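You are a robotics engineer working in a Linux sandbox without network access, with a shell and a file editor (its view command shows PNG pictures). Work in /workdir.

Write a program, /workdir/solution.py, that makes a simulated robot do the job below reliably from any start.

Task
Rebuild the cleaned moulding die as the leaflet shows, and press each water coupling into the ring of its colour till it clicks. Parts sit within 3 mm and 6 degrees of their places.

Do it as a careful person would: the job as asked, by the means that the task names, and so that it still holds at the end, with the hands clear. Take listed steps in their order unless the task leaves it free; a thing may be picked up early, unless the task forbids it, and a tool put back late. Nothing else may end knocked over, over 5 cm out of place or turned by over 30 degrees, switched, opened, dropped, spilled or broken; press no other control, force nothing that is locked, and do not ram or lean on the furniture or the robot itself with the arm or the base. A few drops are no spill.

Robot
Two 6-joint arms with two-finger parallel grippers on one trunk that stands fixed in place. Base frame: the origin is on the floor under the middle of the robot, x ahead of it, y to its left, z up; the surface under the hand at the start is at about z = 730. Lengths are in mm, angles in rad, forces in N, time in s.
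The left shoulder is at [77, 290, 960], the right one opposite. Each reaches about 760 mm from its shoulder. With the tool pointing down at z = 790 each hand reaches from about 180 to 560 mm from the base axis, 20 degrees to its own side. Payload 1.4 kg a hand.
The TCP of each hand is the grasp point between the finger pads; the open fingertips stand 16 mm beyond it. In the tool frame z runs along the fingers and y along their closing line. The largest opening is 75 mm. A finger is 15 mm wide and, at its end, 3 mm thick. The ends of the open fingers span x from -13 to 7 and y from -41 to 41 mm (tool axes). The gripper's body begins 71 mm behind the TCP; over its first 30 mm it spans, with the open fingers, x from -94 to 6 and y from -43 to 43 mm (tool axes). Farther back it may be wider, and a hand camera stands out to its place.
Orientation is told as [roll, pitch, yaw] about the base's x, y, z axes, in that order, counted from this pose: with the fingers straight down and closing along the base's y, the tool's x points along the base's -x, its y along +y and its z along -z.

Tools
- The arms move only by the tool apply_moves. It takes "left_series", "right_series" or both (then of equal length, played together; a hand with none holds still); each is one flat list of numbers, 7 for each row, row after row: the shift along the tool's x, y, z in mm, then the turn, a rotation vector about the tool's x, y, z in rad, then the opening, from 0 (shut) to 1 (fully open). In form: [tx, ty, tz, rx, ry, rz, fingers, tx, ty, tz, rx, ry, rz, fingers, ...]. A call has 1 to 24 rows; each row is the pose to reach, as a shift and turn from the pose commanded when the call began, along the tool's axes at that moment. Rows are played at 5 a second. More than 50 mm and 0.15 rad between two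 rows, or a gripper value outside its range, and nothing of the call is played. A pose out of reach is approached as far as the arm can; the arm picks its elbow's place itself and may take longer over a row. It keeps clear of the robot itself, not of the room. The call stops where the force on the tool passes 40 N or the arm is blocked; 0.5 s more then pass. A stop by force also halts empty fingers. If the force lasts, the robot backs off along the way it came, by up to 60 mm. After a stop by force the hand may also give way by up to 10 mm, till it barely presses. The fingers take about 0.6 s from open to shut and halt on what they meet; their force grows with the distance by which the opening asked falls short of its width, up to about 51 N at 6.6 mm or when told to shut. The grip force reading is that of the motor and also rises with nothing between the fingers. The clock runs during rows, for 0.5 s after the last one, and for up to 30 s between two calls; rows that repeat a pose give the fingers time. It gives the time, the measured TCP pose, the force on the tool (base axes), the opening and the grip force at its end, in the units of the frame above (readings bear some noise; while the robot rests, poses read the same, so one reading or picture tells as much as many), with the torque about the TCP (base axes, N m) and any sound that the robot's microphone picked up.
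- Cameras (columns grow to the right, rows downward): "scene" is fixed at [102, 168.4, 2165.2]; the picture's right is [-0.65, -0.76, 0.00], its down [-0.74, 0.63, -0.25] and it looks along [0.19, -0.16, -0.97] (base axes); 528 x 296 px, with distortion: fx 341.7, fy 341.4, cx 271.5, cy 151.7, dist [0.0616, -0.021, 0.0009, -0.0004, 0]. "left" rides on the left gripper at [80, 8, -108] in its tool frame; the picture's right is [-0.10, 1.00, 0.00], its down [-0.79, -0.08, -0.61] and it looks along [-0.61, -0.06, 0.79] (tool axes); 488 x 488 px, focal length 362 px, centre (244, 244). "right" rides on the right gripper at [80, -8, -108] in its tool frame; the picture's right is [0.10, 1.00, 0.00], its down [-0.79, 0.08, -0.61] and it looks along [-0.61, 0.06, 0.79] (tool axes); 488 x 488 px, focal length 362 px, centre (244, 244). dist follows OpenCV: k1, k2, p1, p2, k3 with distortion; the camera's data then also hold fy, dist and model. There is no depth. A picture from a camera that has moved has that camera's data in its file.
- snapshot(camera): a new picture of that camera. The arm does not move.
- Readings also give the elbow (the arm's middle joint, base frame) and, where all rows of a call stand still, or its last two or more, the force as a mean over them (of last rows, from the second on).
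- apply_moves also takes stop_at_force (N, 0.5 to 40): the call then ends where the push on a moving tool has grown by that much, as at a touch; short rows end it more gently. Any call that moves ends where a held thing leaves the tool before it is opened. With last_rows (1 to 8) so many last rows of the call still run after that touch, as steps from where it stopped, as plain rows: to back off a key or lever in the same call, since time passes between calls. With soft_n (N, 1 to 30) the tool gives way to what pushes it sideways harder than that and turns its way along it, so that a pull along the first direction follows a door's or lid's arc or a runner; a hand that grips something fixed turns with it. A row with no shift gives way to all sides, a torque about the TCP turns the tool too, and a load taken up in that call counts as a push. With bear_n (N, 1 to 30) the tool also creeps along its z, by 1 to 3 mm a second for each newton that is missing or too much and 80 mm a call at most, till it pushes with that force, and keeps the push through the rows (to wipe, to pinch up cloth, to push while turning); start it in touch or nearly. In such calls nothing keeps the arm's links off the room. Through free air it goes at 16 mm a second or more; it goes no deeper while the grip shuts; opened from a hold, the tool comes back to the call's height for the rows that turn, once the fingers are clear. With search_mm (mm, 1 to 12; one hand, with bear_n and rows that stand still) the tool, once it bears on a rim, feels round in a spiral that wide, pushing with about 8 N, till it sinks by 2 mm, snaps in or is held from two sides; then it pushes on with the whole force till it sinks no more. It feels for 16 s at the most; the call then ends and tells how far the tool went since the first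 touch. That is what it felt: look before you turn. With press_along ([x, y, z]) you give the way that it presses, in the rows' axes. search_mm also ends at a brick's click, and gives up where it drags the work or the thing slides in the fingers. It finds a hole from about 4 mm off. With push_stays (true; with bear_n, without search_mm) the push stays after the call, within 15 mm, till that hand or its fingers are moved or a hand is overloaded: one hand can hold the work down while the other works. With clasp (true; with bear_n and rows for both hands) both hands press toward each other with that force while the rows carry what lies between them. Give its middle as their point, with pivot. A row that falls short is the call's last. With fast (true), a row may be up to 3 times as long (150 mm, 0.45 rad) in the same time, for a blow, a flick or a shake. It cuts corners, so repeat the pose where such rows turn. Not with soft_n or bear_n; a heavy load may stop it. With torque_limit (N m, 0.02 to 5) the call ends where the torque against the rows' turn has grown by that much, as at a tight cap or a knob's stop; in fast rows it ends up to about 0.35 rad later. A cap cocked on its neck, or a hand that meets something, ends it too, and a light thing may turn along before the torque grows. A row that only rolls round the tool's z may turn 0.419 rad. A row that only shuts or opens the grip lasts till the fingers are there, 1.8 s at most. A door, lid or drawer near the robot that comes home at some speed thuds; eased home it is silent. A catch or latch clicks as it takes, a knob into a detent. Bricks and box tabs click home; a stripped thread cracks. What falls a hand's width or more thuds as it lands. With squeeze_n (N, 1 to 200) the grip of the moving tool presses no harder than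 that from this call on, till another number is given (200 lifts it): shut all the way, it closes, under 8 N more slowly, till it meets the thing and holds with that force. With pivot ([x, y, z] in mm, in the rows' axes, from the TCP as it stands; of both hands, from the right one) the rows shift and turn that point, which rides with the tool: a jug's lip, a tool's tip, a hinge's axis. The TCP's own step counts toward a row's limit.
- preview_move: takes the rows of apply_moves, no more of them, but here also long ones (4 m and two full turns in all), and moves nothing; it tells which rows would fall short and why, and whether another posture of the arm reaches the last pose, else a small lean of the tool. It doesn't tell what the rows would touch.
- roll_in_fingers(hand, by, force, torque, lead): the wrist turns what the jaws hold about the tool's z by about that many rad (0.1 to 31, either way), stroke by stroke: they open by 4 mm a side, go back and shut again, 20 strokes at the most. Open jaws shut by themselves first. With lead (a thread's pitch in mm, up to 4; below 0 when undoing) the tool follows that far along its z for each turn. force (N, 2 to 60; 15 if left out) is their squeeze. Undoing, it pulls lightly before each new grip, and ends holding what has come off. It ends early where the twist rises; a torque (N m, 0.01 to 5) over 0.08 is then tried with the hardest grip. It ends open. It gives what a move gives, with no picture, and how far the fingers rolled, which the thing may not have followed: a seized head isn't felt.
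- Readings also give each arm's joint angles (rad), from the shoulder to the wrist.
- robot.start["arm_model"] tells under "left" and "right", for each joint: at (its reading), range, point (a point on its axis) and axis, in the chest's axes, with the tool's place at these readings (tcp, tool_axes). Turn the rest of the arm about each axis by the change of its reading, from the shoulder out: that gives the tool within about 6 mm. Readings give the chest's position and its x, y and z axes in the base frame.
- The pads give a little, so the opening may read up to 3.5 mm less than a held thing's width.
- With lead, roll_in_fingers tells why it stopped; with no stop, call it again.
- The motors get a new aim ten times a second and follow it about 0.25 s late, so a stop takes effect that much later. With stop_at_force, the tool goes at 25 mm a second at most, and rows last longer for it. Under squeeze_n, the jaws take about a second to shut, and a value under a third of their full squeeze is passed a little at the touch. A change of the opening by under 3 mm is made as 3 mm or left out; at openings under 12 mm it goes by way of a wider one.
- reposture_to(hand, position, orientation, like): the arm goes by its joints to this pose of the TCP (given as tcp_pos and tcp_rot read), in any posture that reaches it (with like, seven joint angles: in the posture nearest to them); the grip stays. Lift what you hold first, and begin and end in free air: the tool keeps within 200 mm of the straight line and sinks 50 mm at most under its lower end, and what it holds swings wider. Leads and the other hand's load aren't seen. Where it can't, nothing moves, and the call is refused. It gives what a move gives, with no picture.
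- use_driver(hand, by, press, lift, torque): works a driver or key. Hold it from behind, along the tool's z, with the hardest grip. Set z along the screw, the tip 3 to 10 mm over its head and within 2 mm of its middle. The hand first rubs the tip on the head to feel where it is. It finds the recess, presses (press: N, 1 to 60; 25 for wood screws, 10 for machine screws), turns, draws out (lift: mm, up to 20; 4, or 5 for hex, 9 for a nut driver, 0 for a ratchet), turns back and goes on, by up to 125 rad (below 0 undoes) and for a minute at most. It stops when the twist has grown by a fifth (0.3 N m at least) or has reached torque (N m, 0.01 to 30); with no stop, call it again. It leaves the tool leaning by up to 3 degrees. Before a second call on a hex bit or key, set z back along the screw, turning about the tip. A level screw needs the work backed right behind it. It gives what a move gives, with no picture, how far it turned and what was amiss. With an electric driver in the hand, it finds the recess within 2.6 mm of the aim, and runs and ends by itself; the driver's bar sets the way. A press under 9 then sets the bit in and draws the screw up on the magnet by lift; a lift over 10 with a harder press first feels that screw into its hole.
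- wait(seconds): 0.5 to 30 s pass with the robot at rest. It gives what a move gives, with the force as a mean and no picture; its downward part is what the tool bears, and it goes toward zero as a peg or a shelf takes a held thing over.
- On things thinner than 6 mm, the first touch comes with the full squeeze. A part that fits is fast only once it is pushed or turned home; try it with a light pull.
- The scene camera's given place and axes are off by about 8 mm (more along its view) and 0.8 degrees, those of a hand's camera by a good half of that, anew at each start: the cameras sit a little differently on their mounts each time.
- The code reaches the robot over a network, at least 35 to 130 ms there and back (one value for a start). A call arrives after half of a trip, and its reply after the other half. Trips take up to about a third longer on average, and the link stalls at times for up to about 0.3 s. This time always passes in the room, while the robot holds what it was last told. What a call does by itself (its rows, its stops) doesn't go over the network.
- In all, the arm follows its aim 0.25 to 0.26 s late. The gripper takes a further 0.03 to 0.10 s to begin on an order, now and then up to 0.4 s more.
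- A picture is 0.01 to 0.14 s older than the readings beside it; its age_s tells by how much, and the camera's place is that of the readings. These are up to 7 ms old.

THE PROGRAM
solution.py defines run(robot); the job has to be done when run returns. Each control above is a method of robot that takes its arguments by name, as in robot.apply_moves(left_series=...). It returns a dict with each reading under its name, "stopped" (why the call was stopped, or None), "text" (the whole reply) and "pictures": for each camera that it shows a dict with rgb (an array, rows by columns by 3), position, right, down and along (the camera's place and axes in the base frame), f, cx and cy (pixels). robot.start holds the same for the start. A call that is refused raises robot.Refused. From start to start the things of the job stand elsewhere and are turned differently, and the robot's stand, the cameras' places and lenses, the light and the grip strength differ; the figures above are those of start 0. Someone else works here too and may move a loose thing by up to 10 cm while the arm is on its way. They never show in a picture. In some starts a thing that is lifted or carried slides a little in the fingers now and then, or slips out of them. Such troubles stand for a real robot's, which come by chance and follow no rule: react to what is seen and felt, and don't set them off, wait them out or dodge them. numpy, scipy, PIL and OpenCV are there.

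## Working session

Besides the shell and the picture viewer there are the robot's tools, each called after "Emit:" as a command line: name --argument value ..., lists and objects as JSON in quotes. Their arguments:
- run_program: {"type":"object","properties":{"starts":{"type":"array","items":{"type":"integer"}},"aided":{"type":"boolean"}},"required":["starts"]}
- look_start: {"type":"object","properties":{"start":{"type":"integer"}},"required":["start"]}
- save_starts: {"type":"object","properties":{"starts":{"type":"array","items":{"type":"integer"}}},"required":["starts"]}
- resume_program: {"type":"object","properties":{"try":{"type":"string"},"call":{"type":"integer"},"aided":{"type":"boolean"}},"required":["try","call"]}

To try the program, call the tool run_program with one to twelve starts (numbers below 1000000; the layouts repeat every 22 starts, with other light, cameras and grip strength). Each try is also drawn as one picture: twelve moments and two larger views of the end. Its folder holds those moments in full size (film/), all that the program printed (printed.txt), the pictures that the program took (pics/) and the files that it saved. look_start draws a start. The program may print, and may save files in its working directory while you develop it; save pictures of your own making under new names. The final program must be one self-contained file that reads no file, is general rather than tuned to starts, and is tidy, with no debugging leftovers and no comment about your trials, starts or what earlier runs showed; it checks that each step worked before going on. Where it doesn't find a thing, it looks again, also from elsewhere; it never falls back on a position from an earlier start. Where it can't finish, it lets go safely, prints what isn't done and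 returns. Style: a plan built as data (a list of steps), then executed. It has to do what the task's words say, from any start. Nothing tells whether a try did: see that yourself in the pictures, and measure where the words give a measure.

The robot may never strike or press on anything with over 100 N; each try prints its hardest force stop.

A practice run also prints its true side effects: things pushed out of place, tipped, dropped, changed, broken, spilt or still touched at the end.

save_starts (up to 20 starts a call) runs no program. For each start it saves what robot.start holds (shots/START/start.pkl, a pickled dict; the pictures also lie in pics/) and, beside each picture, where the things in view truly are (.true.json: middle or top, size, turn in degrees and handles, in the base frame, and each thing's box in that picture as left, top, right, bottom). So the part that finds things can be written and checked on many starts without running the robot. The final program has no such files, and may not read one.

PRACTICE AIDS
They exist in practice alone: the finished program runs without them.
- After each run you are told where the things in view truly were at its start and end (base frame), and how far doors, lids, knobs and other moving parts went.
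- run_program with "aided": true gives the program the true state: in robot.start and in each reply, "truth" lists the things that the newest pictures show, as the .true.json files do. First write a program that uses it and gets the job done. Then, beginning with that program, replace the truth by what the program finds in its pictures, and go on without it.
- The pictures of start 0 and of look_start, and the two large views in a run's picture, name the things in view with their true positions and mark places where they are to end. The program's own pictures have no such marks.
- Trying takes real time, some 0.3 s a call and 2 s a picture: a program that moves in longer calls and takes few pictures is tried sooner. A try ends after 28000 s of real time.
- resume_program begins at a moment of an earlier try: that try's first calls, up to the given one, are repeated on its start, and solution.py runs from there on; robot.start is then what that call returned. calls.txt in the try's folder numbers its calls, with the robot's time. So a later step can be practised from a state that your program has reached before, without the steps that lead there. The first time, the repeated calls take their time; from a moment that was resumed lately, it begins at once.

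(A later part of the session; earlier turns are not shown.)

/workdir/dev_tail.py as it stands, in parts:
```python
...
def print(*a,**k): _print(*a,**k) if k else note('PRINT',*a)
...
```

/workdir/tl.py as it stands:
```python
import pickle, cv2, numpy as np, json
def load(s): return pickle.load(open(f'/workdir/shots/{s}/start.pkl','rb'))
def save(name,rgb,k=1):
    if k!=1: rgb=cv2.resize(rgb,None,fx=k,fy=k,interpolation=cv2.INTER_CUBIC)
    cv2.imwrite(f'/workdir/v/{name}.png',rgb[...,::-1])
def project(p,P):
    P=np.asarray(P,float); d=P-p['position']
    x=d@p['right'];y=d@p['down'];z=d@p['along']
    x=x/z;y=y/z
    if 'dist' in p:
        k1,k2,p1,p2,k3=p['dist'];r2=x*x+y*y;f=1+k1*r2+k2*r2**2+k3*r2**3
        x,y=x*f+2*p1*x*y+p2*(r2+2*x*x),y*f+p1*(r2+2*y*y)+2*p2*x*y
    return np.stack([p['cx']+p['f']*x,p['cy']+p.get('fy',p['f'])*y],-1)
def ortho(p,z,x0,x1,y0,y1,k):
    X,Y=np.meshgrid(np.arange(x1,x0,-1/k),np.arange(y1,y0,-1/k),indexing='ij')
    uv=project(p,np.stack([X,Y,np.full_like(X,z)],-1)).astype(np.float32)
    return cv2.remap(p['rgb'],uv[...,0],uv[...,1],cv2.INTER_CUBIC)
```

```bash
cd /workdir; cat src/c_solids.py src/f_view.py src/g_fit.py
```

```text
# ------------------------------------------------------------------- shapes
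# A shape's origin is its middle and its z points up when it is fitted.
# An outline is a pair of arrays: points on edges, and the edges' directions there.

def rectangle(x, y, z, length, width, pitch=5.0):
    points, tangents = [], []
    for along, across, a, b in ((EX, EY, length, width), (EY, EX, width, length)):
        n = max(3, int(a / pitch))
        t = ((np.arange(n) + 0.5) / n - 0.5) * (a - 2)
        for sign in (-1, 1):
            points.append([x, y, z] + t[:, None] * along + sign * b / 2 * across)
            tangents.append(np.tile(along, (n, 1)))
    return np.vstack(points), np.vstack(tangents)


def circle(x, y, z, r, n=16):
    a = np.arange(n) * 2 * np.pi / n
    return np.c_[x + r * np.cos(a), y + r * np.sin(a), z + 0 * a], np.c_[-np.sin(a), np.cos(a), 0 * a]


def line(a, b, pitch):
    a, b = np.asarray(a, float), np.asarray(b, float)
    n = max(1, round(norm(b - a) / pitch))
    return a + (np.arange(n)[:, None] + 0.5) / n * (b - a), np.tile(unit(b - a), (n, 1))


def joined(outlines):
    return tuple(np.concatenate(column) for column in zip(*outlines))


def steps(low, high, pitch):
    return np.linspace(low, high, max(2, int(np.ceil(abs(high - low) / pitch)) + 1))


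class Box:
    """A block; holes are (x, y, radius) in its top, and its lower edges may be chamfered."""

    def __init__(self, size, colour, holes=(), chamfer=0.0):
        self.half, self.holes = np.array(size) / 2, holes
        self.height, self.reach = size[2], norm(self.half)
        x, y, z = self.half
        levels = [(0, z), (0, chamfer - z)] + [(chamfer, -z)] * (chamfer > 0)
        rims = np.array([[[a * (x - inset), b * (y - inset), level] for a, b in ((1, 1), (1, -1), (-1, -1), (-1, 1))]
                         for inset, level in levels])
        pairs = [(rim[i - 1], rim[i]) for rim in rims for i in range(4)] + list(zip(rims[0], rims[1]))
        pitch = max(3.0, max(size) / 25)
        self.edges = joined([line(a, b, pitch) for a, b in pairs] + [circle(a, b, z, r, 12) for a, b, r in holes])
        self.corners = rims.reshape(-1, 3)
        sides = [EX, EY, -EX, -EY]
        self.normals = unit(sides + [EZ, -EZ] + [side - EZ for side in sides] * (chamfer > 0))
        self.offsets = (self.corners @ self.normals.T).max(0)
        points = np.column_stack(combinations(*[np.linspace(2.5 - h, h - 2.5, n) for h, n in zip(self.half, (4, 4, 3))]))
        self.core = points, [colour] * len(points)
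        points = np.column_stack(combinations(*[(-h - 4, -0.6 * h, 0.6 * h, h + 4) for h in self.half]))
        points = points[(np.abs(points) > self.half).sum(1) == 1]
        self.halo = points, [colour] * len(points)

    def distance(self, points):
        beyond = np.abs(points) - self.half
        return norm(np.maximum(beyond, 0)) + np.minimum(beyond.max(-1), 0)

    def span(self, origins, rays, shrink=0.0):
        """Where rays enter and leave the block, in multiples of their length."""
        closing = rays @ self.normals.T
        closing = np.where(np.abs(closing) < 1e-9, 1e-9, closing)
        meeting = (self.offsets - shrink - origins @ self.normals.T) / closing
        return np.where(closing < 0, meeting, -np.inf).max(-1), np.where(closing > 0, meeting, np.inf).min(-1)

    def hides(self, eye, points):
        enter, leave = self.span(points, eye - points, 0.1)
        return (enter < leave) & (leave > 0) & (enter < 1)

    def outline(self, eye):
        points, tangents = self.edges
        seen = ~self.hides(eye, points)
        return points[seen], tangents[seen]

    def skin(self, pitch):
        faces = []
        for i in range(3):
            ranges = [(-h, h) if j == i else steps(-h, h, pitch) for j, h in enumerate(self.half)]
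            faces.append(np.column_stack(combinations(*ranges)))
        return np.vstack(faces)


class Turned:
    """A round part; its profile lists (height, radius, colour from there on) from the bottom up."""

    def __init__(self, profile, bore=0.0):
        self.height = profile[-1][0]
        self.z = np.array([p[0] for p in profile]) - self.height / 2 + 1e-6 * np.arange(len(profile))
        self.r = np.array([p[1] for p in profile], float)
        self.colours = [p[2] for p in profile[:-1]]
        self.reach = np.hypot(self.z, self.r).max()
        self.half = np.array([self.r.max(), self.r.max(), self.height / 2])
        rims = [circle(0, 0, z, r, int(8 + 1.6 * r)) for z, r in zip(self.z, self.r)]
        self.edges = joined(rims + [circle(0, 0, z, bore, 10) for z in self.z[[0, -1]] if bore])
        flanks = [line([r0, 0, z0], [r1, 0, z1], 2.0)
                  for z0, z1, r0, r1 in zip(self.z, self.z[1:], self.r, self.r[1:]) if z1 - z0 > 1.5]
        self.flanks = joined(flanks)
        self.corners = joined([circle(0, 0, z, r, 32) for z, r in zip(self.z, self.r)])[0]
        levels = np.linspace(2 - self.half[2], self.half[2] - 2, 12)
        points = joined([circle(0, 0, z, 0.8 * self.radius(z) - 1.8, 4) for z in levels])[0]
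        self.core = self.painted(points)
        ends = [circle(0, 0, z + 5 * np.sign(z), 2, 3) for z in self.z[[0, -1]]]
        self.halo = self.painted(joined([circle(0, 0, z, self.radius(z) + 3.5, 5) for z in levels] + ends)[0])

    def painted(self, points):
        return points, [self.colours[i - 1] for i in np.searchsorted(self.z[:-1], points[:, 2]).clip(1)]

    def radius(self, z):
        return np.interp(z, self.z, self.r)

    def distance(self, points):
        ends = np.abs(points[..., 2]) - self.height / 2
        return np.maximum(norm(points[..., :2]) - self.radius(points[..., 2]), ends)

    def hides(self, eye, points):
        rays = unit(eye - points)
        middle = -(points * rays).sum(-1)
        room = self.reach ** 2 + middle ** 2 - (points ** 2).sum(-1)
        near = (room > 0) & (middle > -np.sqrt(np.abs(room)))
        root = np.sqrt(room[near])
        first, last = np.maximum(middle[near] - root, 0), middle[near] + root
        along = first[:, None] + (last - first)[:, None] * np.linspace(0.1, 1, 20) ** 1.5
        hidden = np.zeros(len(points), bool)
        hidden[near] = (self.distance(points[near, None] + along[..., None] * rays[near, None]) < -0.15).any(1)
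        return hidden

    def outline(self, eye):
        (r, _, z), (dr, _, dz) = self.flanks[0].T, self.flanks[1].T
        cosine = (r + dr / dz * (eye[2] - z)) / max(norm(eye[:2]), 1e-6)
        pieces, grazed = [self.edges], np.abs(cosine) < 0.98
        for sign in (-1, 1):
            angle = np.arctan2(eye[1], eye[0]) + sign * np.arccos(np.clip(cosine, -1, 1))
            c, s = np.cos(angle), np.sin(angle)
            pieces.append((np.c_[r * c, r * s, z][grazed], np.c_[dr * c, dr * s, dz][grazed]))
        points, tangents = joined(pieces)
        seen = ~self.hides(eye, points)
        return points[seen], tangents[seen]

    def skin(self, pitch):
        path = np.c_[np.r_[0, self.r, 0], self.z[[0, *range(len(self.z)), -1]]]
        rings = np.vstack([a + steps(0, 1, pitch / norm(b - a))[:, None] * (b - a) for a, b in zip(path, path[1:])])
        return np.vstack([circle(0, 0, z, r, int(2 * np.pi * r / pitch) + 3)[0] for r, z in rings])


class Thing:
    """A shape at a place in the world."""

    def __init__(self, shape, pose, name=""):
        self.shape, self.pose, self.name = shape, pose, name

    @property
    def middle(self):
        return self.pose[:3, 3]

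    def distance(self, points):
        return self.shape.distance(apply(inv(self.pose), points))

    def hides(self, eye, points):
        back = inv(self.pose)
        return self.shape.hides(apply(back, eye), apply(back, points))

    def outline(self, eye):
        points, tangents = self.shape.outline(apply(inv(self.pose), eye))
        return apply(self.pose, points), tangents @ self.pose[:3, :3].T


class Heights:
    """How high things stand, seen from above in cells of a millimetre."""

    CORNER, SIZE = np.array([-340, -720]), np.array([780, 1440])

    def __init__(self, cells):
        self.cells = cells

    @classmethod
    def table(cls):
        return cls(np.full(cls.SIZE, TABLE, np.float32))

    @classmethod
    def index(cls, points):
        cell = np.clip(np.rint(points[..., :2] - cls.CORNER).astype(int), 0, cls.SIZE - 1)
        return cell[..., 0], cell[..., 1]

    def at(self, points):
        return self.cells[self.index(points)]

    def plus(self, things):
        cells = self.cells.copy()
        for thing in things:
            if isinstance(thing.shape, Turned):
                points = apply(thing.pose, thing.shape.skin(0.7))
                np.maximum.at(cells, self.index(points), points[:, 2])
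                continue
            corners = np.rint(apply(thing.pose, thing.shape.corners))
            x, y = combinations(*[np.arange(c.min(), c.max() + 1) for c in corners.T[:2]])
            points = np.c_[x, y, 0 * x]
            enter, leave = thing.shape.span(apply(inv(thing.pose), points), thing.pose[2, :3], -0.01)
            np.maximum.at(cells, self.index(points[enter < leave]), leave[enter < leave])
        return Heights(cells)

    def grown(self, radius):
        size = 2 * radius + 1
        kernel = cv2.getStructuringElement(cv2.MORPH_ELLIPSE if radius < 8 else cv2.MORPH_RECT, (size, size))
        return Heights(cv2.dilate(self.cells, kernel))

    def headroom(self, points):
        """How far the lowest of each set of points is above what stands under it."""
        return (points[..., 2] - self.at(points)).min(-1)


# ----------------------------------------------------------------- pictures

def picture_frame(picture):
    axes = np.c_[picture["right"], picture["down"], picture["along"]]
    return frame(nearest_rotation(axes), picture["position"])


def sample(image, pixels):
    pixels = np.asarray(pixels, np.float32)
    flat = pixels.reshape(-1, 2)
    count = len(flat)
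    grid = np.concatenate([flat, np.zeros((-count % 512 or 512, 2), np.float32)]).reshape(-1, 512, 2)
    values = cv2.remap(image, grid, None, cv2.INTER_LINEAR)
    return values.reshape((-1,) + image.shape[2:])[:count].reshape(pixels.shape[:-1] + image.shape[2:])


class Lens:
    """A hand camera's optics, and which of its pixels the hand leaves free."""

    def __init__(self, picture):
        self.f, self.centre = picture["f"], np.array([picture["cx"], picture["cy"]], float)
        self.size, self.gain = np.shape(picture["rgb"])[:2], np.ones(3)

    def project(self, local):
        return self.centre + self.f * local[..., :2] / np.maximum(local[..., 2:], 1.0)

    def free(self, mount, gap, front_only=False):
        mask = np.zeros(self.size, np.uint8)
        mask[3:-3, 3:-3] = 1
        for patch in hand_cover(gap, front_only):
            pixels = np.clip(self.project(apply(inv(mount), patch)), -3000, 3000)
            cv2.fillConvexPoly(mask, cv2.convexHull(np.rint(pixels).astype(np.int32)), 0)
        return 255 * cv2.erode(mask, np.ones((3, 3) if front_only else (7, 7), np.uint8))


class View:
    """A hand camera's picture with the camera's frame in the world."""

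    def __init__(self, rgb, lens, camera, free):
        self.rgb, self.lens, self.camera, self.free = rgb, lens, camera, free
        self.logarithm = (4000 * np.log(self.smooth() + 25)).astype(np.uint16)

    def smooth(self):
        return cv2.GaussianBlur(np.asarray(self.rgb, np.float32), (0, 0), 0.8)

    def tones(self, pixels):
        return sample(self.logarithm, pixels) * np.float32(0.01)

    @property
    def eye(self):
        return self.camera[:3, 3]

    def project(self, points, camera=None):
        camera = self.camera if camera is None else camera
        return self.lens.project((points - camera[:3, 3]) @ camera[:3, :3])

    def rays(self, pixels):
        flat = (np.asarray(pixels, float) - self.lens.centre) / self.lens.f
        return unit(np.concatenate([flat, np.ones_like(flat[..., :1])], -1)) @ self.camera[:3, :3].T

    def ground(self, pixels, z):
        rays = self.rays(pixels)
        return self.eye + rays * ((z - self.eye[2]) / np.minimum(rays[..., 2], -1e-3))[..., None]

    def sees(self, points, blockers=()):
        seen = sample(self.free, self.project(points)) == 255
        for thing in blockers:
            seen[seen] = ~thing.hides(self.eye, points[seen])
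        return seen

    def normals(self, points, tangents):
        pixels = self.project(points)
        along = unit(self.project(points + 0.1 * tangents) - pixels)
        return pixels, np.c_[along[:, 1], -along[:, 0]]

    def edges(self, pixels, normals, reach, least=1.0):
        """For each pixel, the offset along its normal to the likeliest edge, and its strength."""
        offsets = np.arange(-reach - 1, reach + 1.01, 0.5)
        across = pixels[:, None] + normals[:, None] * offsets[:, None]
        side = (normals[:, ::-1] * [-1, 1])[:, None]
        profile = self.tones([across + k * side for k in (-1.2, 0, 1.2)]).mean(0)
        slope = norm(profile[:, 2:] - profile[:, :-2])
        before, here, after = slope[:, :-2], slope[:, 1:-1], slope[:, 2:]
        peaks = (here >= before) & (here > after) & (here > least)
        merit = peaks * np.sqrt(np.minimum(here, 12)) * np.exp(-0.5 * (offsets[2:-2] / (0.8 * reach)) ** 2)
        pick = np.arange(len(pixels)), merit.argmax(1)
        a, b, c = before[pick], here[pick], after[pick]
        found = offsets[2:-2][pick[1]] + 0.25 * (a - c) / np.minimum(a - 2 * b + c, -1e-6)
        return np.where(peaks[pick], found, 0.0), b * peaks[pick]

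    def slopes(self, points, normals, pivot):
        """How far pixels move along their normals when the points are nudged about a pivot."""
        R = self.camera[:3, :3]
        local = (points - self.eye) @ R
        depth = local[:, 2:]
        pull = np.c_[normals, -(normals * local[:, :2]).sum(1, keepdims=True) / depth] * self.lens.f / depth
        pull = pull @ R.T
        return np.c_[pull, cross(points - pivot, pull)]


def robust_step(J, offsets, scale, stiffness, drift, noise=0.5):
    """The nudge that explains the offsets, outliers aside, against a prior; and its information."""
    x = np.zeros(J.shape[1])
    for _ in range(6):
        weights = 1 / (1 + ((offsets - J @ x) / scale) ** 2) ** 2 / noise ** 2
        information = (J.T * weights) @ J + stiffness
        x = np.linalg.solve(information, (J.T * weights) @ offsets - stiffness @ drift)
    return x, information


def align_camera(view, outline, reaches, spread=(15.0, 0.08), blockers=()):
    """Moves the view's camera till the outline lies on edges: (points matched, share, covariance)."""
    points, tangents = outline
    first = view.camera
    stiffness = np.diag(np.repeat(spread, 3) ** -2.0)
    for reach in reaches:
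        seen = view.sees(points, blockers)
        if seen.sum() < 20:
            return 0, 0.0, None
        pixels, normals = view.normals(points[seen], tangents[seen])
        offsets, strength = view.edges(pixels, normals, reach, 1.5)
        J = -view.slopes(points[seen], normals, view.eye)
        found = strength > 0
        x, information = robust_step(J[found], offsets[found], reach / 2.5, stiffness, difference(view.camera, first))
        view.camera = nudged(view.camera, x)
    matched = found & (np.abs(offsets - J @ x) < 0.6)
    return int(matched.sum()), float(matched.mean()), np.linalg.inv(information)


def colour_spots(view):
    hue, saturation, value = np.moveaxis(cv2.cvtColor(view.smooth() / 255, cv2.COLOR_RGB2HSV), -1, 0)
    masks = {"blue": (hue > 205) & (hue < 255) & (saturation > 0.3),
             "red": ((hue < 16) | (hue > 340)) & (saturation > 0.42),
             "yellow": (hue > 44) & (hue < 80) & (saturation > 0.38)}
    spots = []
    for colour, mask in masks.items():
        count, _, stats, middles = cv2.connectedComponentsWithStats((mask & (value > 0.22)).astype(np.uint8))
        spots += [(colour, middles[i]) for i in range(1, count) if 30 < stats[i, 4] < 9000]
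    return spots


def find_die(view):
    """Corrects a camera frame whose height and tilt are roughly right; gives the covariance, or None."""
    marks = RINGS + [("yellow", *LABEL)]
    wanted = np.array([complex(x, y) for _, x, y in marks])
    spots = colour_spots(view)
    places = np.array([complex(*view.ground(pixel, 0.0)[:2]) for _, pixel in spots])
    alike = [[i for i, spot in enumerate(spots) if spot[0] == mark[0]] for mark in marks]
    guesses = {}
    for a, b in ((0, 1), (1, 2), (2, 3), (0, 2), (1, 3)):
        for i, j in ((i, j) for i in alike[a] for j in alike[b] if i != j):
            ratio = (places[j] - places[i]) / (wanted[b] - wanted[a])
            if not 0.6 < abs(ratio) < 1.6:
                continue
            pairs = []
            for k, options in enumerate(alike):
                misses = np.abs(places[options] - places[i] - ratio * (wanted[k] - wanted[a]))
                if options and misses.min() < (45 if k == 4 else 11):
                    pairs.append((k, options[misses.argmin()]))
            if len(pairs) >= 3:
                guesses[tuple(pairs)] = np.angle(ratio), places[i] - ratio * wanted[a]
    first, best = view.camera, (0, None, view.camera)
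    for pairs, (angle, origin) in sorted(guesses.items(), key=lambda g: -len(g[0]))[:6]:
        rough = inv(frame(turn(EZ * angle), [origin.real, origin.imag, 0])) @ first
        points = np.array([[*marks[k][1:], 0.0] for k, _ in pairs])
        pixels = np.array([spots[i][1] for _, i in pairs])
        x = least_squares(lambda x: np.r_[(view.project(points, nudged(rough, x)) - pixels).ravel() / 2,
                                          x / [80, 80, 15, 0.1, 0.1, 0.3]],
                          np.zeros(6), loss="soft_l1", x_scale=[1, 1, 1, 0.004, 0.004, 0.004]).x
        view.camera = nudged(rough, x)
        count, share, covariance = align_camera(view, die_outline(), (14, 10, 7, 5, 3, 2, 2))
        if share > 0.5 and count > max(best[0], 150):
            best = count, covariance, view.camera
    view.camera = best[2]
    return best[1]



# ------------------------------------------------------------- finding parts

def best_views(views, thing, blockers, count):
    """The views that show most of a thing, and most sharply."""
    points = apply(thing.pose, thing.shape.core[0][::5])
    worth = np.array([view.sees(points).mean() / norm(view.eye - thing.middle) for view in views])
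    order = [i for i in np.argsort(-worth)[:2 * count] if worth[i] > 0]
    for i in order:
        worth[i] = views[i].sees(points, in_the_way(views[i], thing, blockers)).mean() / norm(views[i].eye - thing.middle)
    return [views[i] for i in sorted(order, key=lambda i: -worth[i])[:count] if worth[i] > 0]


def in_the_way(view, thing, blockers):
    """The blockers that come near the line of sight to a thing."""
    line_of_sight = thing.middle + steps(0, 1, 0.03)[:, None] ** 2 * (view.eye - thing.middle)
    return [b for b in blockers if b is not thing and b.distance(line_of_sight).min() < thing.shape.reach + 8]


def fit_thing(thing, views, blockers, reaches, spread):
    """Moves a thing till its outline lies on edges in the views: (points matched, share, covariance)."""
    first, stiffness = thing.pose, np.diag(np.asarray(spread, float) ** -2)
    hiding = [in_the_way(view, thing, blockers) for view in views]
    for reach in reaches:
        rows = []
        for view, others in zip(views, hiding):
            points, tangents = thing.outline(view.eye)
            seen = view.sees(points, others)
            if seen.sum() > 5:
                pixels, normals = view.normals(points[seen], tangents[seen])
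                tolerance = np.full(len(pixels), max(0.7, 0.45 * view.lens.f / norm(view.eye - thing.middle)))
                rows.append((view.slopes(points[seen], normals, thing.middle), *view.edges(pixels, normals, reach, 1.5), tolerance))
        if not rows:
            return 0, 0.0, None
        J, offsets, strength, tolerance = joined(rows)
        found = strength > 0
        x, information = robust_step(J[found], offsets[found], reach / 2.5, stiffness, difference(thing.pose, first), 1.0)
        thing.pose = nudged(thing.pose, x)
    matched = found & (np.abs(offsets - J @ x) < tolerance)
    return int(matched.sum()), float(matched.mean()), np.linalg.inv(information)


def scan(thing, views, blockers, turns, shifts):
    """Of a thing's pose turned and shifted in these ways, the one whose outline lies best on edges."""
    scores = np.zeros((len(turns), len(shifts)))
    poses = frame(turns @ thing.pose[:3, :3], thing.middle)
    for view in views:
        others, weight = in_the_way(view, thing, blockers), 200 / norm(view.eye - thing.middle)
        moves = view.project(thing.middle + shifts) - view.project(thing.middle)
        for pose, score in zip(poses, scores):
            points, tangents = (column[::2] for column in Thing(thing.shape, pose).outline(view.eye))
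            seen = view.sees(points, others)
            if seen.sum() > 5:
                pixels, normals = view.normals(points[seen], tangents[seen])
                sides = [view.tones(moves[:, None] + pixels + k * normals) for k in (-1.7, 1.7)]
                score += weight * (np.sqrt(np.minimum(norm(sides[0] - sides[1]), 20)) - 1.5).sum(1)
    i, j = np.unravel_index(scores.argmax(), scores.shape)
    return shifted(poses[i], shifts[j])
```

```bash
cd /workdir; cat exp2.py exp3.py exp4.py; cat dv.py lg.py; ls runs
```

```text
import pickle,time
np.set_printoptions(precision=1,suppress=True,linewidth=170)
LOG=[]
class A:
    def __init__(s,robot,side):
        s.robot=robot;s.side=side;s.r=robot.start;s.chain=Chain(robot.start,side);s.cmd=s.read;s.qc=s.q;s.tag=''
    @property
    def read(s): return frame(Rotation.from_euler('xyz',s.r[s.side+'_tcp_rot']).as_matrix()@DOWN,s.r[s.side+'_tcp_pos'])
    @property
    def q(s): return s.chain.inverse(s.read)
    def rec(s): LOG.append(dict(side=s.side,tag=s.tag,qc=s.qc,cmd=s.cmd,read=s.read,q=s.q,ja=np.array(s.r[s.side+'_joint angles']),F=np.array(s.r[s.side+'_wrist_force']),t=s.r['time'],text=s.r['text']))
    def play(s,qs,g=1,**kw):
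        qs=np.array(qs)
        while len(qs):
            part,qs=qs[:24],qs[24:];rel=inv(s.cmd)@s.chain.forward(part)
            s.r=s.robot.apply_moves(**{s.side+'_series':np.c_[rel[:,:3,3],turn_of(rel[:,:3,:3]),[g]*len(rel)].ravel().tolist()},**kw)
            s.qc=part[-1];s.cmd=s.chain.forward(s.qc)
        s.rec()
    def go(s,q,hold=2):
        n=int(np.abs(q-s.qc).max()/.05)+1;s.play(list(np.linspace(s.qc,q,n+1)[1:])+[q]*hold)
    def line(s,d,pace): 
        n=max(1,int(round(norm(d)/pace)));return s.chain.inverse(shifted(s.cmd,np.arange(1,n+1)[:,None]/n*d))
    def tremble(s): s.play(s.qc+np.repeat(np.linspace(1,0,10)*(-1.0)**np.arange(10),2)[:,None]*TR)
    def repost(s,T):
        s.r=s.robot.reposture_to(hand=s.side,position=T[:3,3].tolist(),orientation=Rotation.from_matrix(T[:3,:3]@DOWN).as_euler('xyz').tolist());s.cmd=T;s.qc=s.chain.inverse(T);s.rec()
TR=0.018*np.array([0.6,1,-1,1,1,1])
def run(robot):
    for side,sg in (('left',1),('right',-1)):
        a=A(robot,side)
        for lean,p in ((0,[360,sg*80,900]),(.9,[430,sg*60,900])):
            q0=a.chain.inverse(frame(tool_axes(-sg*.6,lean),p));a.tag='go';a.go(q0)
            a.tag='wait';a.r=robot.wait(seconds=1);a.rec()
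            a.tag='tremble';a.tremble()
            a.tag='down3';a.play(a.line(-24*EZ,3));a.tag='rest';a.play([a.qc]*2);a.play([a.qc]*5)
            a.tag='up3';a.play(a.line(24*EZ,3));a.tag='rest';a.play([a.qc]*2)
            a.tag='tremble';a.tremble()
            a.tag='step'
            for k in range(12): a.play(a.line(-2*EZ,2))
            a.tag='stepup'
            for k in range(12): a.play(a.line(2*EZ,2))
            a.tag='down1';a.play(a.line(-24*EZ,1));a.tag='up1';a.play(a.line(24*EZ,1))
            a.tag='stepx'
            for d in [EX]*8+[-EX]*8+[EY]*8+[-EY]*8: a.play(a.line(1.5*d,2))
            a.tag='bear';a.play([a.qc]*3,bear_n=3)
            a.tag='afterbear';a.tremble()
            a.tag='repost';a.repost(a.chain.forward(q0));a.tag='tremble';a.tremble()
        a.tag='go';a.go(a.chain.inverse(frame(tool_axes(0.3*sg),[300,400*sg,930])))
    pickle.dump((robot.start,LOG),open('log.pkl','wb'))
import pickle,time
np.set_printoptions(precision=1,suppress=True,linewidth=170,formatter=dict(float=lambda x:f'{x:5.1f}'))
def run(robot):
    f=open('log.txt','w');P=[];rng=np.random.default_rng(1);t0=time.time()
    for side,sg in (('left',1),('right',-1)):
        a=Arm(robot,side,np.eye(4))
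        def go(T): a.play([*a.way(a.posture,a.cal.joints(T),30),a.cal.joints(T)])
        for lean,p in ((0,[400,sg*60,885]),(.9,[430,sg*60,900]),(0.1,[300,sg*300,885])):
            T=frame(tool_axes(-sg*.6,lean),p);go(T);print(side,'go',a.miss(TIPS),file=f)
            for k in range(2):
                a.settle(T,TIPS);print(side,'settled',a.miss(TIPS),file=f);M=[]
                for z in range(1,8): a.creep(shifted(T,-2.9*z*EZ),TIPS);M.append(a.miss(TIPS))
                print(np.array(M).T,file=f)
                a.slide(T);print(' up',a.miss(TIPS),file=f);a.trim*=0
            a.tremble();a.slide(shifted(T,-20*EZ),3);print(' down',a.miss(TIPS),file=f);a.slide(T)
        T=frame(tool_axes(-sg*.3,0),[330,sg*150,900]);go(T);n=0
        while n<330 and side=='right' or n<60:
            p=np.array([rng.uniform(150,380),-sg*rng.uniform(-330,260),rng.uniform(750,900)])
            G=frame(tool_axes(a.radial(p)+rng.uniform(-1.9,1.9),rng.uniform(-.6,1.1),rng.uniform(-.2,.2)),p);q=a.cal.joints(G)
            if a.chain.margin(q)<.03: continue
            n+=1;t=robot.preview_move(**a.rows(np.linspace(a.command,q,9)[1:]))['text'];P.append((side,q,t))
        print('real',time.time()-t0,file=f)
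        go(frame(tool_axes(0.5*sg,.1),[280,470*sg,930]))
    pickle.dump((robot.start,P),open('prev.pkl','wb'))

def _depth(arm,load,place): return place.mouth-apply(arm.tool,load.tip)[2]
def stir(arm,radius,n=16):
    k=np.arange(1,n+1);r=radius*np.minimum(1,np.minimum(k,n-k)/3);a=k*np.pi/3
    arm.play(list(arm.cal.joints(shifted(arm.aim,np.c_[r*np.cos(a),r*np.sin(a),0*a])))+[arm.posture])
_enter=Job.enter
def enter(self,arm,load,tool,place):
    bottom=apply(tool,load.tip)[2];hole=apply(tool,load.tip)[:2]
    def st(): return f"{(apply(arm.tool,load.tip)[:2]-hole).round(1)}d{_depth(arm,load,place):.1f}"
    if place.pose[2,3]>-5:
      for off in [(1.5,0),(0,1.5),(-1.5,0),(0,-1.5),(2.5,0),(0,2.5),(-2.5,0),(0,-2.5),(2.8,2.8),(-2.8,-2.8)]:
        o=np.r_[off,0];top=shifted(tool,o+(place.mouth+2-bottom)*EZ)
        arm.creep(top,load.tip);arm.creep(top,load.tip);L=[st()]
        arm.slide(shifted(tool,o+(place.mouth-7-bottom)*EZ),2);L.append(st())
        for r in (1.5,4,8):
            if _depth(arm,load,place)>4: break
            stir(arm,r);L.append(st())
        note('TAP',off,*L,'F',arm.reading('wrist_force'))
        arm.slide(shifted(top,2*EZ),3)
    return _enter(self,arm,load,tool,place)
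Job.enter=enter
def press(self,arm):
    z0=arm.tool[2,3];L=[]
    for f in (1,3,5,7,9,12,15,18,21,24,27,30,33):
        t=arm.play([arm.posture]*3,-f);L.append(f"{arm.reading('wrist_force')[2]:.0f}:{z0-arm.tool[2,3]:.1f}"+('*'+t.split('heard')[1][:20] if 'heard' in t else ''))
    arm.play([arm.posture]*10,0.);note('PRESS',*L);L=[]
    for f in (0,2,4,6,8,0):
        t=arm.play([arm.posture]*3,f);L.append(f"{arm.reading('wrist_force')[2]:.0f}:{z0-arm.tool[2,3]:.1f}"+('*'+t.split('heard')[1][:20] if 'heard' in t else ''))
    note('PULL',*L);note('KEYS',list(arm.reply))
Job.press=press
import glob as _g
for _f in sorted(_g.glob('/workdir/src/[a-w]_*.py')): exec(compile(open(_f).read(),_f,'exec'))
import pickle,tl,time,sys
from tl import save
np.set_printoptions(precision=3,suppress=True,linewidth=170)
def proj(T,P,f=361.6): d=apply(inv(T),P);return 244+f*d[...,:2]/d[...,2:]
def tile(ims,n):
    ims=list(ims);ims+=[ims[0]*0]*(-len(ims)%n);return np.vstack([np.hstack(ims[i:i+n]) for i in range(0,len(ims),n)])
def survey_of(s):
    S=pickle.load(open(sorted(_g.glob(f'/workdir/runs/*_start{s}/survey.pkl'))[-1],'rb'));V=[];LL={k:Lens(S['start']['pictures'][k]) for k in ('left','right')}
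    for v in S['views']:
        lens=LL[v['side']];w=View(v['rgb'],lens,v['camera'],lens.free(v['mount'],v['gap']));w.side=v['side'];w.tag=v['tag'];V.append(w)
    S['cals']={}
    for side,(b,x,n) in S['cal'].items():
        c=Calibration(Chain(S['start'],side),n,b);c.x=x;S['cals'][side]=c
    d=np.mean([inv(c.foot(c.x))[:2,3] for c in S['cals'].values()],0);die=np.round((d-[28,20])/50)*50+[28,20];S['die']=die;S['d']=d
    for t in S['truth']: t['p']=np.array(t['centre'],float)-[die[0],die[1],773]
    return S,V
def mosaic(V,z,x0,x1,y0,y1,k):
    xs=np.arange(x1,x0,-1/k);O=[];N=[]
    for i in range(0,len(xs),60):
        X,Y=np.meshgrid(xs[i:i+60],np.arange(y1,y0,-1/k),indexing='ij');P=np.stack([X,Y,0*X+z],-1).astype(np.float32);A=[];n=0
        for v in V:
            px=v.project(P).astype(np.float32);im=cv2.remap(v.rgb,px,None,cv2.INTER_LINEAR);ok=(cv2.remap(v.free,px,None,cv2.INTER_LINEAR)>254)&(unit(v.eye-P)[...,2]>.55);im[~ok]=255;A.append(im);n=n+ok
        A=np.sort(np.array(A),0);O.append(np.take_along_axis(A,(np.maximum(n-1,0)//2)[None,...,None],0)[0]*(n>0)[...,None].astype(np.uint8));N.append(n)
    return np.vstack(O),np.vstack(N)
def crop(v,c,size=50,k=5,up=None):
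    "view re-aimed at c; size mm across"
    z=unit(c-v.eye);u=EZ if up is None else up;x=unit(cross(z,u));y=cross(z,x);t=(np.arange(size*k)-size*k/2)/k
    P=c+t[None,:,None]*x+t[:,None,None]*y
    im=cv2.remap(v.rgb,v.project(P).astype(np.float32),None,cv2.INTER_CUBIC)
    def to(Q):
        d=Q-v.eye;d=d*(norm(c-v.eye)/(d@z))[:,None];return np.c_[d@x,d@y]*k+size*k/2
    return im,to
def dots(im,px,col=(0,255,0)):
    for p in np.rint(px).astype(int):
        if 0<=p[0]<im.shape[1]-1 and 0<=p[1]<im.shape[0]-1: im[p[1]:p[1]+2,p[0]:p[0]+2]=col
    return im
def bright(im,g=.7): return (255*(im/255.)**g).astype(np.uint8)
def survey(s):
    S,V=survey_of(s);C,X=pickle.load(open(f'/workdir/cache/cam{s}.pkl','rb'))
    for v,c in zip(V,C): v.camera=c
    for k in X: balance([v for v in V if v.side==k])
    for k in X: S['cals'][k].x=X[k]
    S['truth']=[t for t in S['truth'] if any(k in t['name'] for k in ('insert','pin','pillar','lock b','sprue','coupling'))]
    return S,V
def true_pose(t,flip=0):
    return t['p']
def truth(s): return [Thing(SHAPES[n],p,n) for n,p in pickle.load(open(f'/workdir/cache/true{s}.pkl','rb'))]
def furniture(s): return [Thing(Box(z,'grey'),p,n) for n,z,p in pickle.load(open('/workdir/cache/furn.pkl','rb'))[s]]

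def found(s): return [Thing(SHAPES[n],p,n) for n,p in pickle.load(open(f'/workdir/cache/found{s}.pkl','rb'))]
COL={"copper insert":(230,120,60),"brass insert":(220,200,60),"steel insert":(190,190,200),"lock block":(90,60,90),"sprue bush":(255,230,120),"blue water coupling":(60,110,255),"red water coupling":(255,50,50),"guide pillar":(160,255,160),"thick guide pillar":(40,200,40),"tall core pin":(255,0,255),"short core pin":(255,255,255)}
def plan_view(things,furn,k=.7):
    H=Heights.table().plus([BOARD,DIE]+RACKS+furn);im=np.repeat(np.clip((H.cells-TABLE)*2+30,0,130)[...,None],3,2).astype(np.uint8)
    for t in things:
        m=Heights.table().plus([t]).cells>TABLE+.5;im[m]=COL[t.name]
    im=im[90:620,170:1260][::-1,::-1];return cv2.resize(im,None,fx=k,fy=k,interpolation=cv2.INTER_AREA)
def mkarms(s):
    S,V=survey(s);R=type('R',(),{'start':S['start']})();arms=[]
    for side in ('left','right'):
        a=Arm(R,side,S['cals'][side].base);a.cal=S['cals'][side];arms.append(a)
    return arms
SEATS=[("copper insert",0,60,0,15),("steel insert",0,0,0,15),("brass insert",0,-60,0,15)]+[("short core pin",-12,y,16.5,15) for y in (60,0,-60)]+[("tall core pin",12,y,23.5,15) for y in (60,0,-60)]+[("lock block",0,y,0,15) for y in (108,-108)]+[("sprue bush",-54,0,-2.5,18)]+[(c+" water coupling",x,y,7,12) for c,x,y in RINGS]+[(("thick " if r>8 else "")+"guide pillar",x,y,16,20) for x,y,r in PILLAR_HOLES]
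def desc(m):
    z=m.tool[:3,2];return f"{m.arm.side[0]} r{m.risk:.2f} lean{np.arcsin(-m.tool[2,0]):+.2f} roll{m.tool[2,1]:+.2f} w{m.width:.0f}+{m.play:.0f} ->{m.place.pose[:3,3].round(0).astype(int).tolist()}{'^' if m.place.pose[2,2]>.9 else '_'}"

def restore(path):
    c=pickle.load(open(path,'rb'));robot=type('R',(),{'start':c['start']})();job=Job(robot);b=job.bench
    b.furniture=[Thing(Box(z,'grey'),p,n) for n,p,z in c['furn']];b.ground=b.ground.plus(b.furniture)
    b.loose,b.fitted=([Thing(SHAPES[n],p,n) for n,p,z in c[k]] for k in('loose','fitted'));job.explored=True;job.active=None
    for a,d in zip(job.arms,c['arms']):
        d=dict(d);vars(a.cal).update(d.pop('cal'));a.lens.gain=d.pop('gain');vars(a).update(d)
    return job
import sys,re
# lg.py run fromcall tocall [extra-exclude-regex] [maxlines]
f=sys.argv[1];a,b=int(sys.argv[2]),int(sys.argv[3]);ex=sys.argv[4] if len(sys.argv)>4 else 'align|settled|took True|crept|grip ';n=0
for l in open(f'runs/{f}/log.txt'):
    m=re.match(r'\[(\d+) \d+s\] *(.*)',l)
    if not m or not a<=int(m[1])<=b or re.search(ex,l) or 'TEXT' in l and ('sank' in l or 'stopped in row' in l): continue
    t=m[2]
    for x,y in ((r'left joints allow.*?\] |right joints allow.*?\] ',''),(r'the (left|right) tool went since the first touch:','since'),(r'stopped in row \d+ \(\w+ hand\): ',''),(r'; the commanded pose is now the measured one',''),(' water coupling','C'),(' core pin','P'),('guide pillar','pillar'),(r'pic \d+ ',''),('share ',''),(r'\.0\b',''),(r'-0\b(?!\.)','0'),('tip xy off ',''),(' False$',''),(r'(fit \w+ \S+ d \[.*?\]) \[.*?\]',r'\1')): t=re.sub(x,y,t)
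    print(m[1],t[:170]);n+=1
    if n>=int(sys.argv[5] if len(sys.argv)>5 else 90): break
002_start1
003_start0
004_start0
005_start0
006_start0
007_start0
007_start1
007_start2
007_start3
008_start1
009_start0
010_start1
010_start10
010_start2
010_start3
010_start4
010_start5
010_start6
010_start7
010_start8
010_start9
011_start11
011_start12
011_start13
011_start14
011_start15
011_start16
011_start17
011_start18
011_start19
012_start0
013_start1
014_start2
015_start0
015_start1
015_start2
016_start0
016_start1
016_start2
016_start3
016_start5
016_start6
017_start0
017_start1
017_start2
017_start3
017_start5
017_start6
018_start0
018_start1
018_start15
018_start18
018_start19
018_start2
018_start3
018_start4
```

View /workdir/start0/pics/000_scene.png

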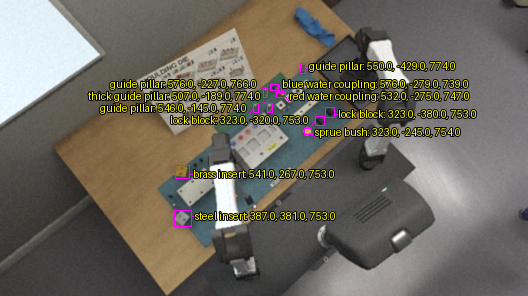

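```bash
cd /workdir; cat > an11.py <<'E'
import pickle,numpy as np
np.set_printoptions(precision=1,suppress=True,linewidth=170,formatter=dict(float=lambda x:f'{x:6.1f}'))
S,L=pickle.load(open('runs/013_start1/log.pkl','rb'))
print(len(L))
p=None
for i,r in enumerate(L[:72]):
    if p is not None: print(f"{r['tag']:9s}",'dcmd',1e3*(r['qc']-p['qc']),'dq',1e3*(r['q']-p['q']),'lag',1e3*(r['qc']-r['q']))
    p=r
E
python3 an11.py
```

```text
286
wait      dcmd [   0.0    0.0    0.0    0.0    0.0    0.0] dq [  -0.1    0.3   -0.5    0.2    0.0   -0.1] lag [   3.2    5.0   -7.3   -0.7    2.1   -2.8]
tremble   dcmd [   0.0    0.0    0.0    0.0    0.0    0.0] dq [   3.3    7.9   -4.6    0.8    3.9    2.3] lag [  -0.0   -2.9   -2.7   -1.5   -1.8   -5.0]
down3     dcmd [  -0.3   19.3   66.1  -85.5    0.1    0.1] dq [  -1.0    8.4   53.2  -77.6    0.5   -1.0] lag [   0.6    8.0   10.2   -9.4   -2.2   -4.0]
rest      dcmd [   0.0    0.0    0.0    0.0    0.0    0.0] dq [   0.1   -0.3    0.5   -0.2    0.0    0.1] lag [   0.5    8.3    9.7   -9.2   -2.2   -4.1]
rest      dcmd [   0.0    0.0    0.0    0.0    0.0    0.0] dq [   0.0    0.1    0.3   -0.4    0.0    0.0] lag [   0.5    8.2    9.5   -8.9   -2.2   -4.1]
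up3       dcmd [  -0.3  -19.5  -65.9   85.3    0.1    0.1] dq [  -2.0    0.8  -59.9   79.1   -1.6   -2.0] lag [   2.2  -12.0    3.4   -2.7   -0.5   -2.1]
rest      dcmd [   0.0    0.0    0.0    0.0    0.0    0.0] dq [   0.9    0.1   -0.1    0.0   -0.0    0.9] lag [   1.3  -12.1    3.5   -2.7   -0.5   -2.9]
tremble   dcmd [   0.0    0.0    0.0    0.0    0.0    0.0] dq [   1.9  -13.8    4.8   -4.0   -0.6   -3.1] lag [  -0.5    1.7   -1.2    1.3    0.1    0.2]
step      dcmd [  -0.3    1.2    6.1   -7.4    0.1    0.1] dq [   0.6    0.9   -0.6   -0.3    0.0    0.6] lag [  -1.4    2.0    5.4   -5.8    0.2   -0.3]
step      dcmd [  -0.3    1.3    6.0   -7.4    0.1    0.1] dq [  -0.6   -0.7    0.7   -5.0    0.1   -0.6] lag [  -1.2    4.0   10.7   -8.1    0.1    0.3]
step      dcmd [  -0.3    1.3    5.9   -7.3    0.1    0.1] dq [  -1.5    0.8    4.8   -5.6   -0.0   -0.5] lag [  -0.0    4.6   11.8   -9.9    0.2    0.9]
step      dcmd [  -0.3    1.4    5.8   -7.3    0.1    0.1] dq [   0.7    0.7    6.4   -8.1    0.0    0.7] lag [  -1.1    5.3   11.2   -9.1    0.2    0.2]
step      dcmd [  -0.3    1.4    5.7   -7.3    0.1    0.1] dq [  -0.6    3.9   -0.5   -5.4    0.1   -0.6] lag [  -0.8    2.8   17.4  -11.0    0.2    0.8]
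step      dcmd [  -0.3    1.5    5.7   -7.3    0.1    0.1] dq [   0.6   -0.4   11.1   -8.7   -0.1    0.6] lag [  -1.8    4.8   12.0   -9.6    0.3    0.2]
step      dcmd [  -0.3    1.5    5.6   -7.2    0.1    0.1] dq [  -0.6    1.6    2.2   -3.9   -0.0   -0.6] lag [  -1.5    4.6   15.3  -13.0    0.4    0.9]
step      dcmd [  -0.3    1.6    5.5   -7.2    0.1    0.1] dq [   1.2    1.3    4.5   -7.7    0.1    1.2] lag [  -3.1    4.9   16.4  -12.4    0.4   -0.3]
step      dcmd [  -0.3    1.6    5.4   -7.2    0.1    0.1] dq [  -2.7    1.6    8.3   -9.9   -0.0   -0.7] lag [  -0.7    4.9   13.5   -9.7    0.5    0.4]
step      dcmd [  -0.3    1.7    5.4   -7.2    0.1    0.1] dq [   1.1    4.6    2.3   -6.9   -0.0   -0.9] lag [  -2.2    2.0   16.6   -9.9    0.6    1.3]
step      dcmd [  -0.3    1.7    5.3   -7.1    0.1    0.1] dq [   0.2    2.2    5.8   -8.0    0.0    0.2] lag [  -2.7    1.5   16.1   -9.1    0.7    1.2]
step      dcmd [  -0.3    1.8    5.2   -7.1    0.1    0.1] dq [  -0.5    3.0    1.8   -1.8   -0.1    1.5] lag [  -2.5    0.4   19.5  -14.4    0.8   -0.2]
stepup    dcmd [  -0.3   -2.0   -5.0    6.9    0.1    0.1] dq [   0.1   -0.4    0.3    0.2    0.0    0.1] lag [  -3.0   -1.2   14.3   -7.7    0.9   -0.3]
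stepup    dcmd [  -0.3   -2.0   -5.0    6.9    0.1    0.1] dq [   0.3   -0.4    0.2    0.2   -0.0   -1.7] lag [  -3.6   -2.8    9.0   -0.9    1.0    1.4]
stepup    dcmd [  -0.3   -1.9   -5.1    6.9    0.1    0.1] dq [  -0.4   -1.1    1.8    4.3   -0.1   -0.4] lag [  -3.5   -3.6    2.1    1.7    1.2    1.9]
stepup    dcmd [  -0.3   -1.9   -5.2    6.9    0.1    0.1] dq [  -0.7    0.6   -1.8    8.2   -0.2    1.3] lag [  -3.1   -6.1   -1.3    0.5    1.5    0.6]
stepup    dcmd [  -0.3   -1.8   -5.3    7.0    0.1    0.1] dq [   0.7   -1.6   -1.0    2.7   -0.0    2.7] lag [  -4.2   -6.3   -5.6    4.8    1.5   -2.0]
stepup    dcmd [  -0.3   -1.8   -5.3    7.0    0.1    0.1] dq [  -2.5    2.1   -7.8    9.8   -0.1   -1.5] lag [  -2.1  -10.1   -3.1    2.0    1.7   -0.5]
stepup    dcmd [  -0.3   -1.7   -5.4    7.0    0.1    0.1] dq [   0.4   -0.8   -2.5    4.4   -0.0    0.4] lag [  -2.8  -10.9   -5.9    4.6    1.8   -0.9]
stepup    dcmd [  -0.3   -1.6   -5.5    7.0    0.1    0.1] dq [  -0.5    0.1   -1.9    5.7   -0.1    0.5] lag [  -2.6  -12.7   -9.6    5.9    2.0   -1.3]
stepup    dcmd [  -0.3   -1.6   -5.6    7.1    0.1    0.1] dq [   0.8   -1.3   -1.9    3.2   -0.0    0.8] lag [  -3.8  -13.0  -13.2    9.7    2.1   -2.1]
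stepup    dcmd [  -0.3   -1.5   -5.7    7.1    0.1    0.1] dq [  -0.8   -4.8   -1.3    6.0    0.0   -0.8] lag [  -3.3   -9.7  -17.6   10.8    2.2   -1.2]
stepup    dcmd [  -0.3   -1.5   -5.7    7.1    0.1    0.1] dq [  -0.5   -0.6   -9.5    8.1    0.1   -0.5] lag [  -3.1  -10.6  -13.9    9.8    2.2   -0.7]
stepup    dcmd [  -0.3   -1.4   -5.8    7.1    0.1    0.1] dq [  -0.4   -0.6  -10.3   12.9   -0.1   -0.4] lag [  -3.0  -11.4   -9.4    4.0    2.3   -0.2]
down1     dcmd [  -0.3   19.3   66.2  -85.6    0.1    0.1] dq [   1.6    1.4   47.9  -72.2    0.7    1.6] lag [  -4.9    6.5    8.9   -9.3    1.7   -1.8]
up1       dcmd [  -0.3  -19.5  -65.9   85.3    0.1    0.1] dq [  -2.0   -2.7  -45.2   66.9   -0.6   -2.0] lag [  -3.3  -10.2  -11.8    9.0    2.3    0.3]
stepx     dcmd [  -2.4    4.9   -7.9    2.8    0.1   -2.0] dq [  -0.1    1.0   -8.1    2.1    0.1    0.9] lag [  -5.6   -6.2  -11.6    9.7    2.3   -2.7]
stepx     dcmd [  -2.4    5.0   -8.0    2.9    0.1   -2.0] dq [  -1.5   -0.5   -3.5    2.1    0.1   -1.5] lag [  -6.5   -0.7  -16.1   10.6    2.3   -3.2]
stepx     dcmd [  -2.4    5.0   -8.0    2.9    0.1   -2.0] dq [  -2.4    1.6  -15.6    6.0    0.2   -2.4] lag [  -6.5    2.7   -8.5    7.5    2.1   -2.8]
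stepx     dcmd [  -2.4    5.0   -8.1    3.0    0.1   -2.0] dq [  -4.2    0.2   -3.1    0.9    0.0   -2.2] lag [  -4.7    7.5  -13.5    9.6    2.1   -2.6]
stepx     dcmd [  -2.4    5.1   -8.2    3.0    0.1   -2.0] dq [   0.3    3.7  -14.8    8.1    0.1    0.3] lag [  -7.4    8.9   -6.9    4.4    2.1   -4.9]
stepx     dcmd [  -2.4    5.1   -8.2    3.0    0.1   -2.0] dq [  -3.0    4.0   -6.0    2.0   -0.0   -3.0] lag [  -6.7   10.0   -9.1    5.5    2.2   -3.9]
stepx     dcmd [  -2.3    5.1   -8.3    3.1    0.1   -2.0] dq [  -2.8    8.3  -13.8    7.5   -0.1   -2.8] lag [  -6.3    6.8   -3.6    1.1    2.3   -3.1]
stepx     dcmd [  -2.3    5.2   -8.4    3.1    0.1   -2.0] dq [  -3.3    1.9   -4.5    0.7    0.0   -3.3] lag [  -5.3   10.1   -7.5    3.5    2.4   -1.7]
stepx     dcmd [   1.7   -5.4    8.7   -3.4    0.1    2.0] dq [  -0.8    0.5   -2.9    2.3    0.0    1.2] lag [  -2.8    4.1    4.0   -2.2    2.5   -0.9]
stepx     dcmd [   1.7   -5.3    8.6   -3.3    0.1    2.1] dq [   0.4   -1.8    9.2   -5.4   -0.0    0.4] lag [  -1.5    0.6    3.4   -0.1    2.6    0.8]
stepx     dcmd [   1.7   -5.3    8.5   -3.3    0.1    2.1] dq [   3.0   -0.8    8.8   -4.0   -0.1   -1.0] lag [  -2.8   -3.9    3.0    0.6    2.7    3.9]
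stepx     dcmd [   1.7   -5.3    8.4   -3.2    0.1    2.1] dq [  -1.3    1.4   -0.7    1.3   -0.0    0.7] lag [   0.2  -10.6   12.2   -3.9    2.9    5.3]
stepx     dcmd [   1.7   -5.3    8.4   -3.2    0.1    2.1] dq [   0.8   -0.2    7.8   -1.6   -0.1   -1.2] lag [   1.2  -15.6   12.7   -5.5    3.0    8.6]
stepx     dcmd [   1.7   -5.2    8.3   -3.2    0.1    2.1] dq [   1.6   -2.5    9.4   -5.9   -0.1    7.6] lag [   1.3  -18.3   11.6   -2.8    3.2    3.1]
stepx     dcmd [   1.7   -5.2    8.2   -3.1    0.1    2.1] dq [   0.3   -9.5   16.1   -6.6   -0.0    1.3] lag [   2.7  -14.0    3.7    0.7    3.3    3.9]
stepx     dcmd [   1.8   -5.2    8.2   -3.1    0.1    2.1] dq [   1.4   -2.6    2.5    2.1   -0.1    1.4] lag [   3.0  -16.6    9.3   -4.5    3.4    4.6]
stepx     dcmd [  -3.3   -3.7    5.8   -2.2    0.1   -2.9] dq [  -0.4   -7.7    9.9   -4.2    0.0    1.6] lag [   0.1  -12.6    5.2   -2.5    3.4    0.1]
stepx     dcmd [  -3.3   -3.6    5.7   -2.2    0.1   -2.9] dq [  -1.6   -0.7   -0.8    1.6    0.0   -1.6] lag [  -1.6  -15.5   11.7   -6.3    3.5   -1.2]
stepx     dcmd [  -3.3   -3.6    5.6   -2.2    0.1   -2.9] dq [  -2.4   -5.2   11.0   -3.8   -0.1   -0.4] lag [  -2.4  -13.9    6.4   -4.6    3.6   -3.7]
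stepx     dcmd [  -3.3   -3.6    5.6   -2.1    0.1   -2.9] dq [  -0.6   -4.2    7.9   -3.7    0.0   -2.6] lag [  -5.2  -13.3    4.1   -3.0    3.6   -4.1]
stepx     dcmd [  -3.3   -3.6    5.5   -2.1    0.1   -3.0] dq [  -2.9    0.2    3.2   -1.4   -0.0   -2.9] lag [  -5.6  -17.1    6.4   -3.7    3.7   -4.1]
stepx     dcmd [  -3.3   -3.5    5.5   -2.1    0.1   -3.0] dq [  -4.0   -6.0    4.3   -0.3    0.1   -4.0] lag [  -5.0  -14.6    7.6   -5.5    3.7   -3.1]
stepx     dcmd [  -3.4   -3.5    5.4   -2.1    0.1   -3.0] dq [  -4.0   -2.5    4.3   -1.8    0.0   -4.0] lag [  -4.4  -15.6    8.8   -5.7    3.7   -2.1]
stepx     dcmd [  -3.4   -3.5    5.4   -2.0    0.1   -3.0] dq [  -3.2   -0.9    5.4   -4.5    0.0   -3.2] lag [  -4.6  -18.2    8.7   -3.2    3.8   -2.0]
stepx     dcmd [   2.7    3.3   -5.1    1.8    0.1    3.1] dq [   2.6    1.2   -1.1   -0.1    0.0   -0.4] lag [  -4.4  -16.2    4.7   -1.3    3.8    1.6]
stepx     dcmd [   2.7    3.3   -5.2    1.8    0.1    3.1] dq [  -1.0   -0.1   -0.3    0.4   -0.0    0.0] lag [  -0.7  -12.8   -0.2    0.2    3.9    4.7]
stepx     dcmd [   2.7    3.3   -5.2    1.8    0.1    3.1] dq [   1.6    0.1   -0.2    0.1    0.0   -0.4] lag [   0.4   -9.6   -5.3    1.9    4.0    8.1]
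stepx     dcmd [   2.7    3.3   -5.3    1.9    0.1    3.1] dq [   1.9   -1.1   -3.4    0.5    0.0    2.9] lag [   1.2   -5.2   -7.1    3.2    4.1    8.3]
stepx     dcmd [   2.7    3.3   -5.3    1.9    0.1    3.1] dq [   0.6    1.4   -2.0    1.6   -0.0    1.6] lag [   3.2   -3.2  -10.4    3.5    4.2    9.7]
stepx     dcmd [   2.7    3.4   -5.4    1.9    0.1    3.0] dq [   1.9    0.3   -8.2    0.9    0.1    1.9] lag [   4.0   -0.2   -7.6    4.5    4.2   10.9]
stepx     dcmd [   2.7    3.4   -5.4    1.9    0.1    3.0] dq [   1.3   -1.6   -3.1    0.6    0.1   12.3] lag [   5.3    4.8  -10.0    5.8    4.1    1.6]
stepx     dcmd [   2.6    3.4   -5.5    1.9    0.1    3.0] dq [   2.4    1.0   -2.3    1.4    0.0    0.4] lag [   5.6    7.2  -13.1    6.4    4.2    4.2]
bear      dcmd [   0.0    0.0    0.0    0.0    0.0    0.0] dq [   1.0    0.5    4.6  -24.1    0.6    1.0] lag [   4.6    6.8  -17.8   30.5    3.7    3.2]
afterbear dcmd [   0.0    0.0    0.0    0.0    0.0    0.0] dq [   3.9   16.9    0.1   -4.8    3.7    1.9] lag [   0.7  -10.1  -17.8   35.4   -0.0    1.3]
repost    dcmd [  19.2    6.6   -7.6    7.4   -4.4   -3.1] dq [  15.1    0.6  -22.4   43.8   -3.7   -1.9] lag [   4.7   -4.1   -3.0   -1.0   -0.7    0.1]
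tremble   dcmd [   0.0    0.0    0.0    0.0    0.0    0.0] dq [   4.7   -4.8    3.8   -4.9    1.2   -2.3] lag [   0.1    0.7   -6.7    3.9   -1.9    2.4]
go        dcmd [ -60.9 -408.6  821.7 -1312.7  -25.0  -49.3] dq [ -57.6 -398.6  804.0 -1292.2  -23.6  -46.4] lag [  -3.3   -9.3   11.0  -16.6   -3.3   -0.4]
```

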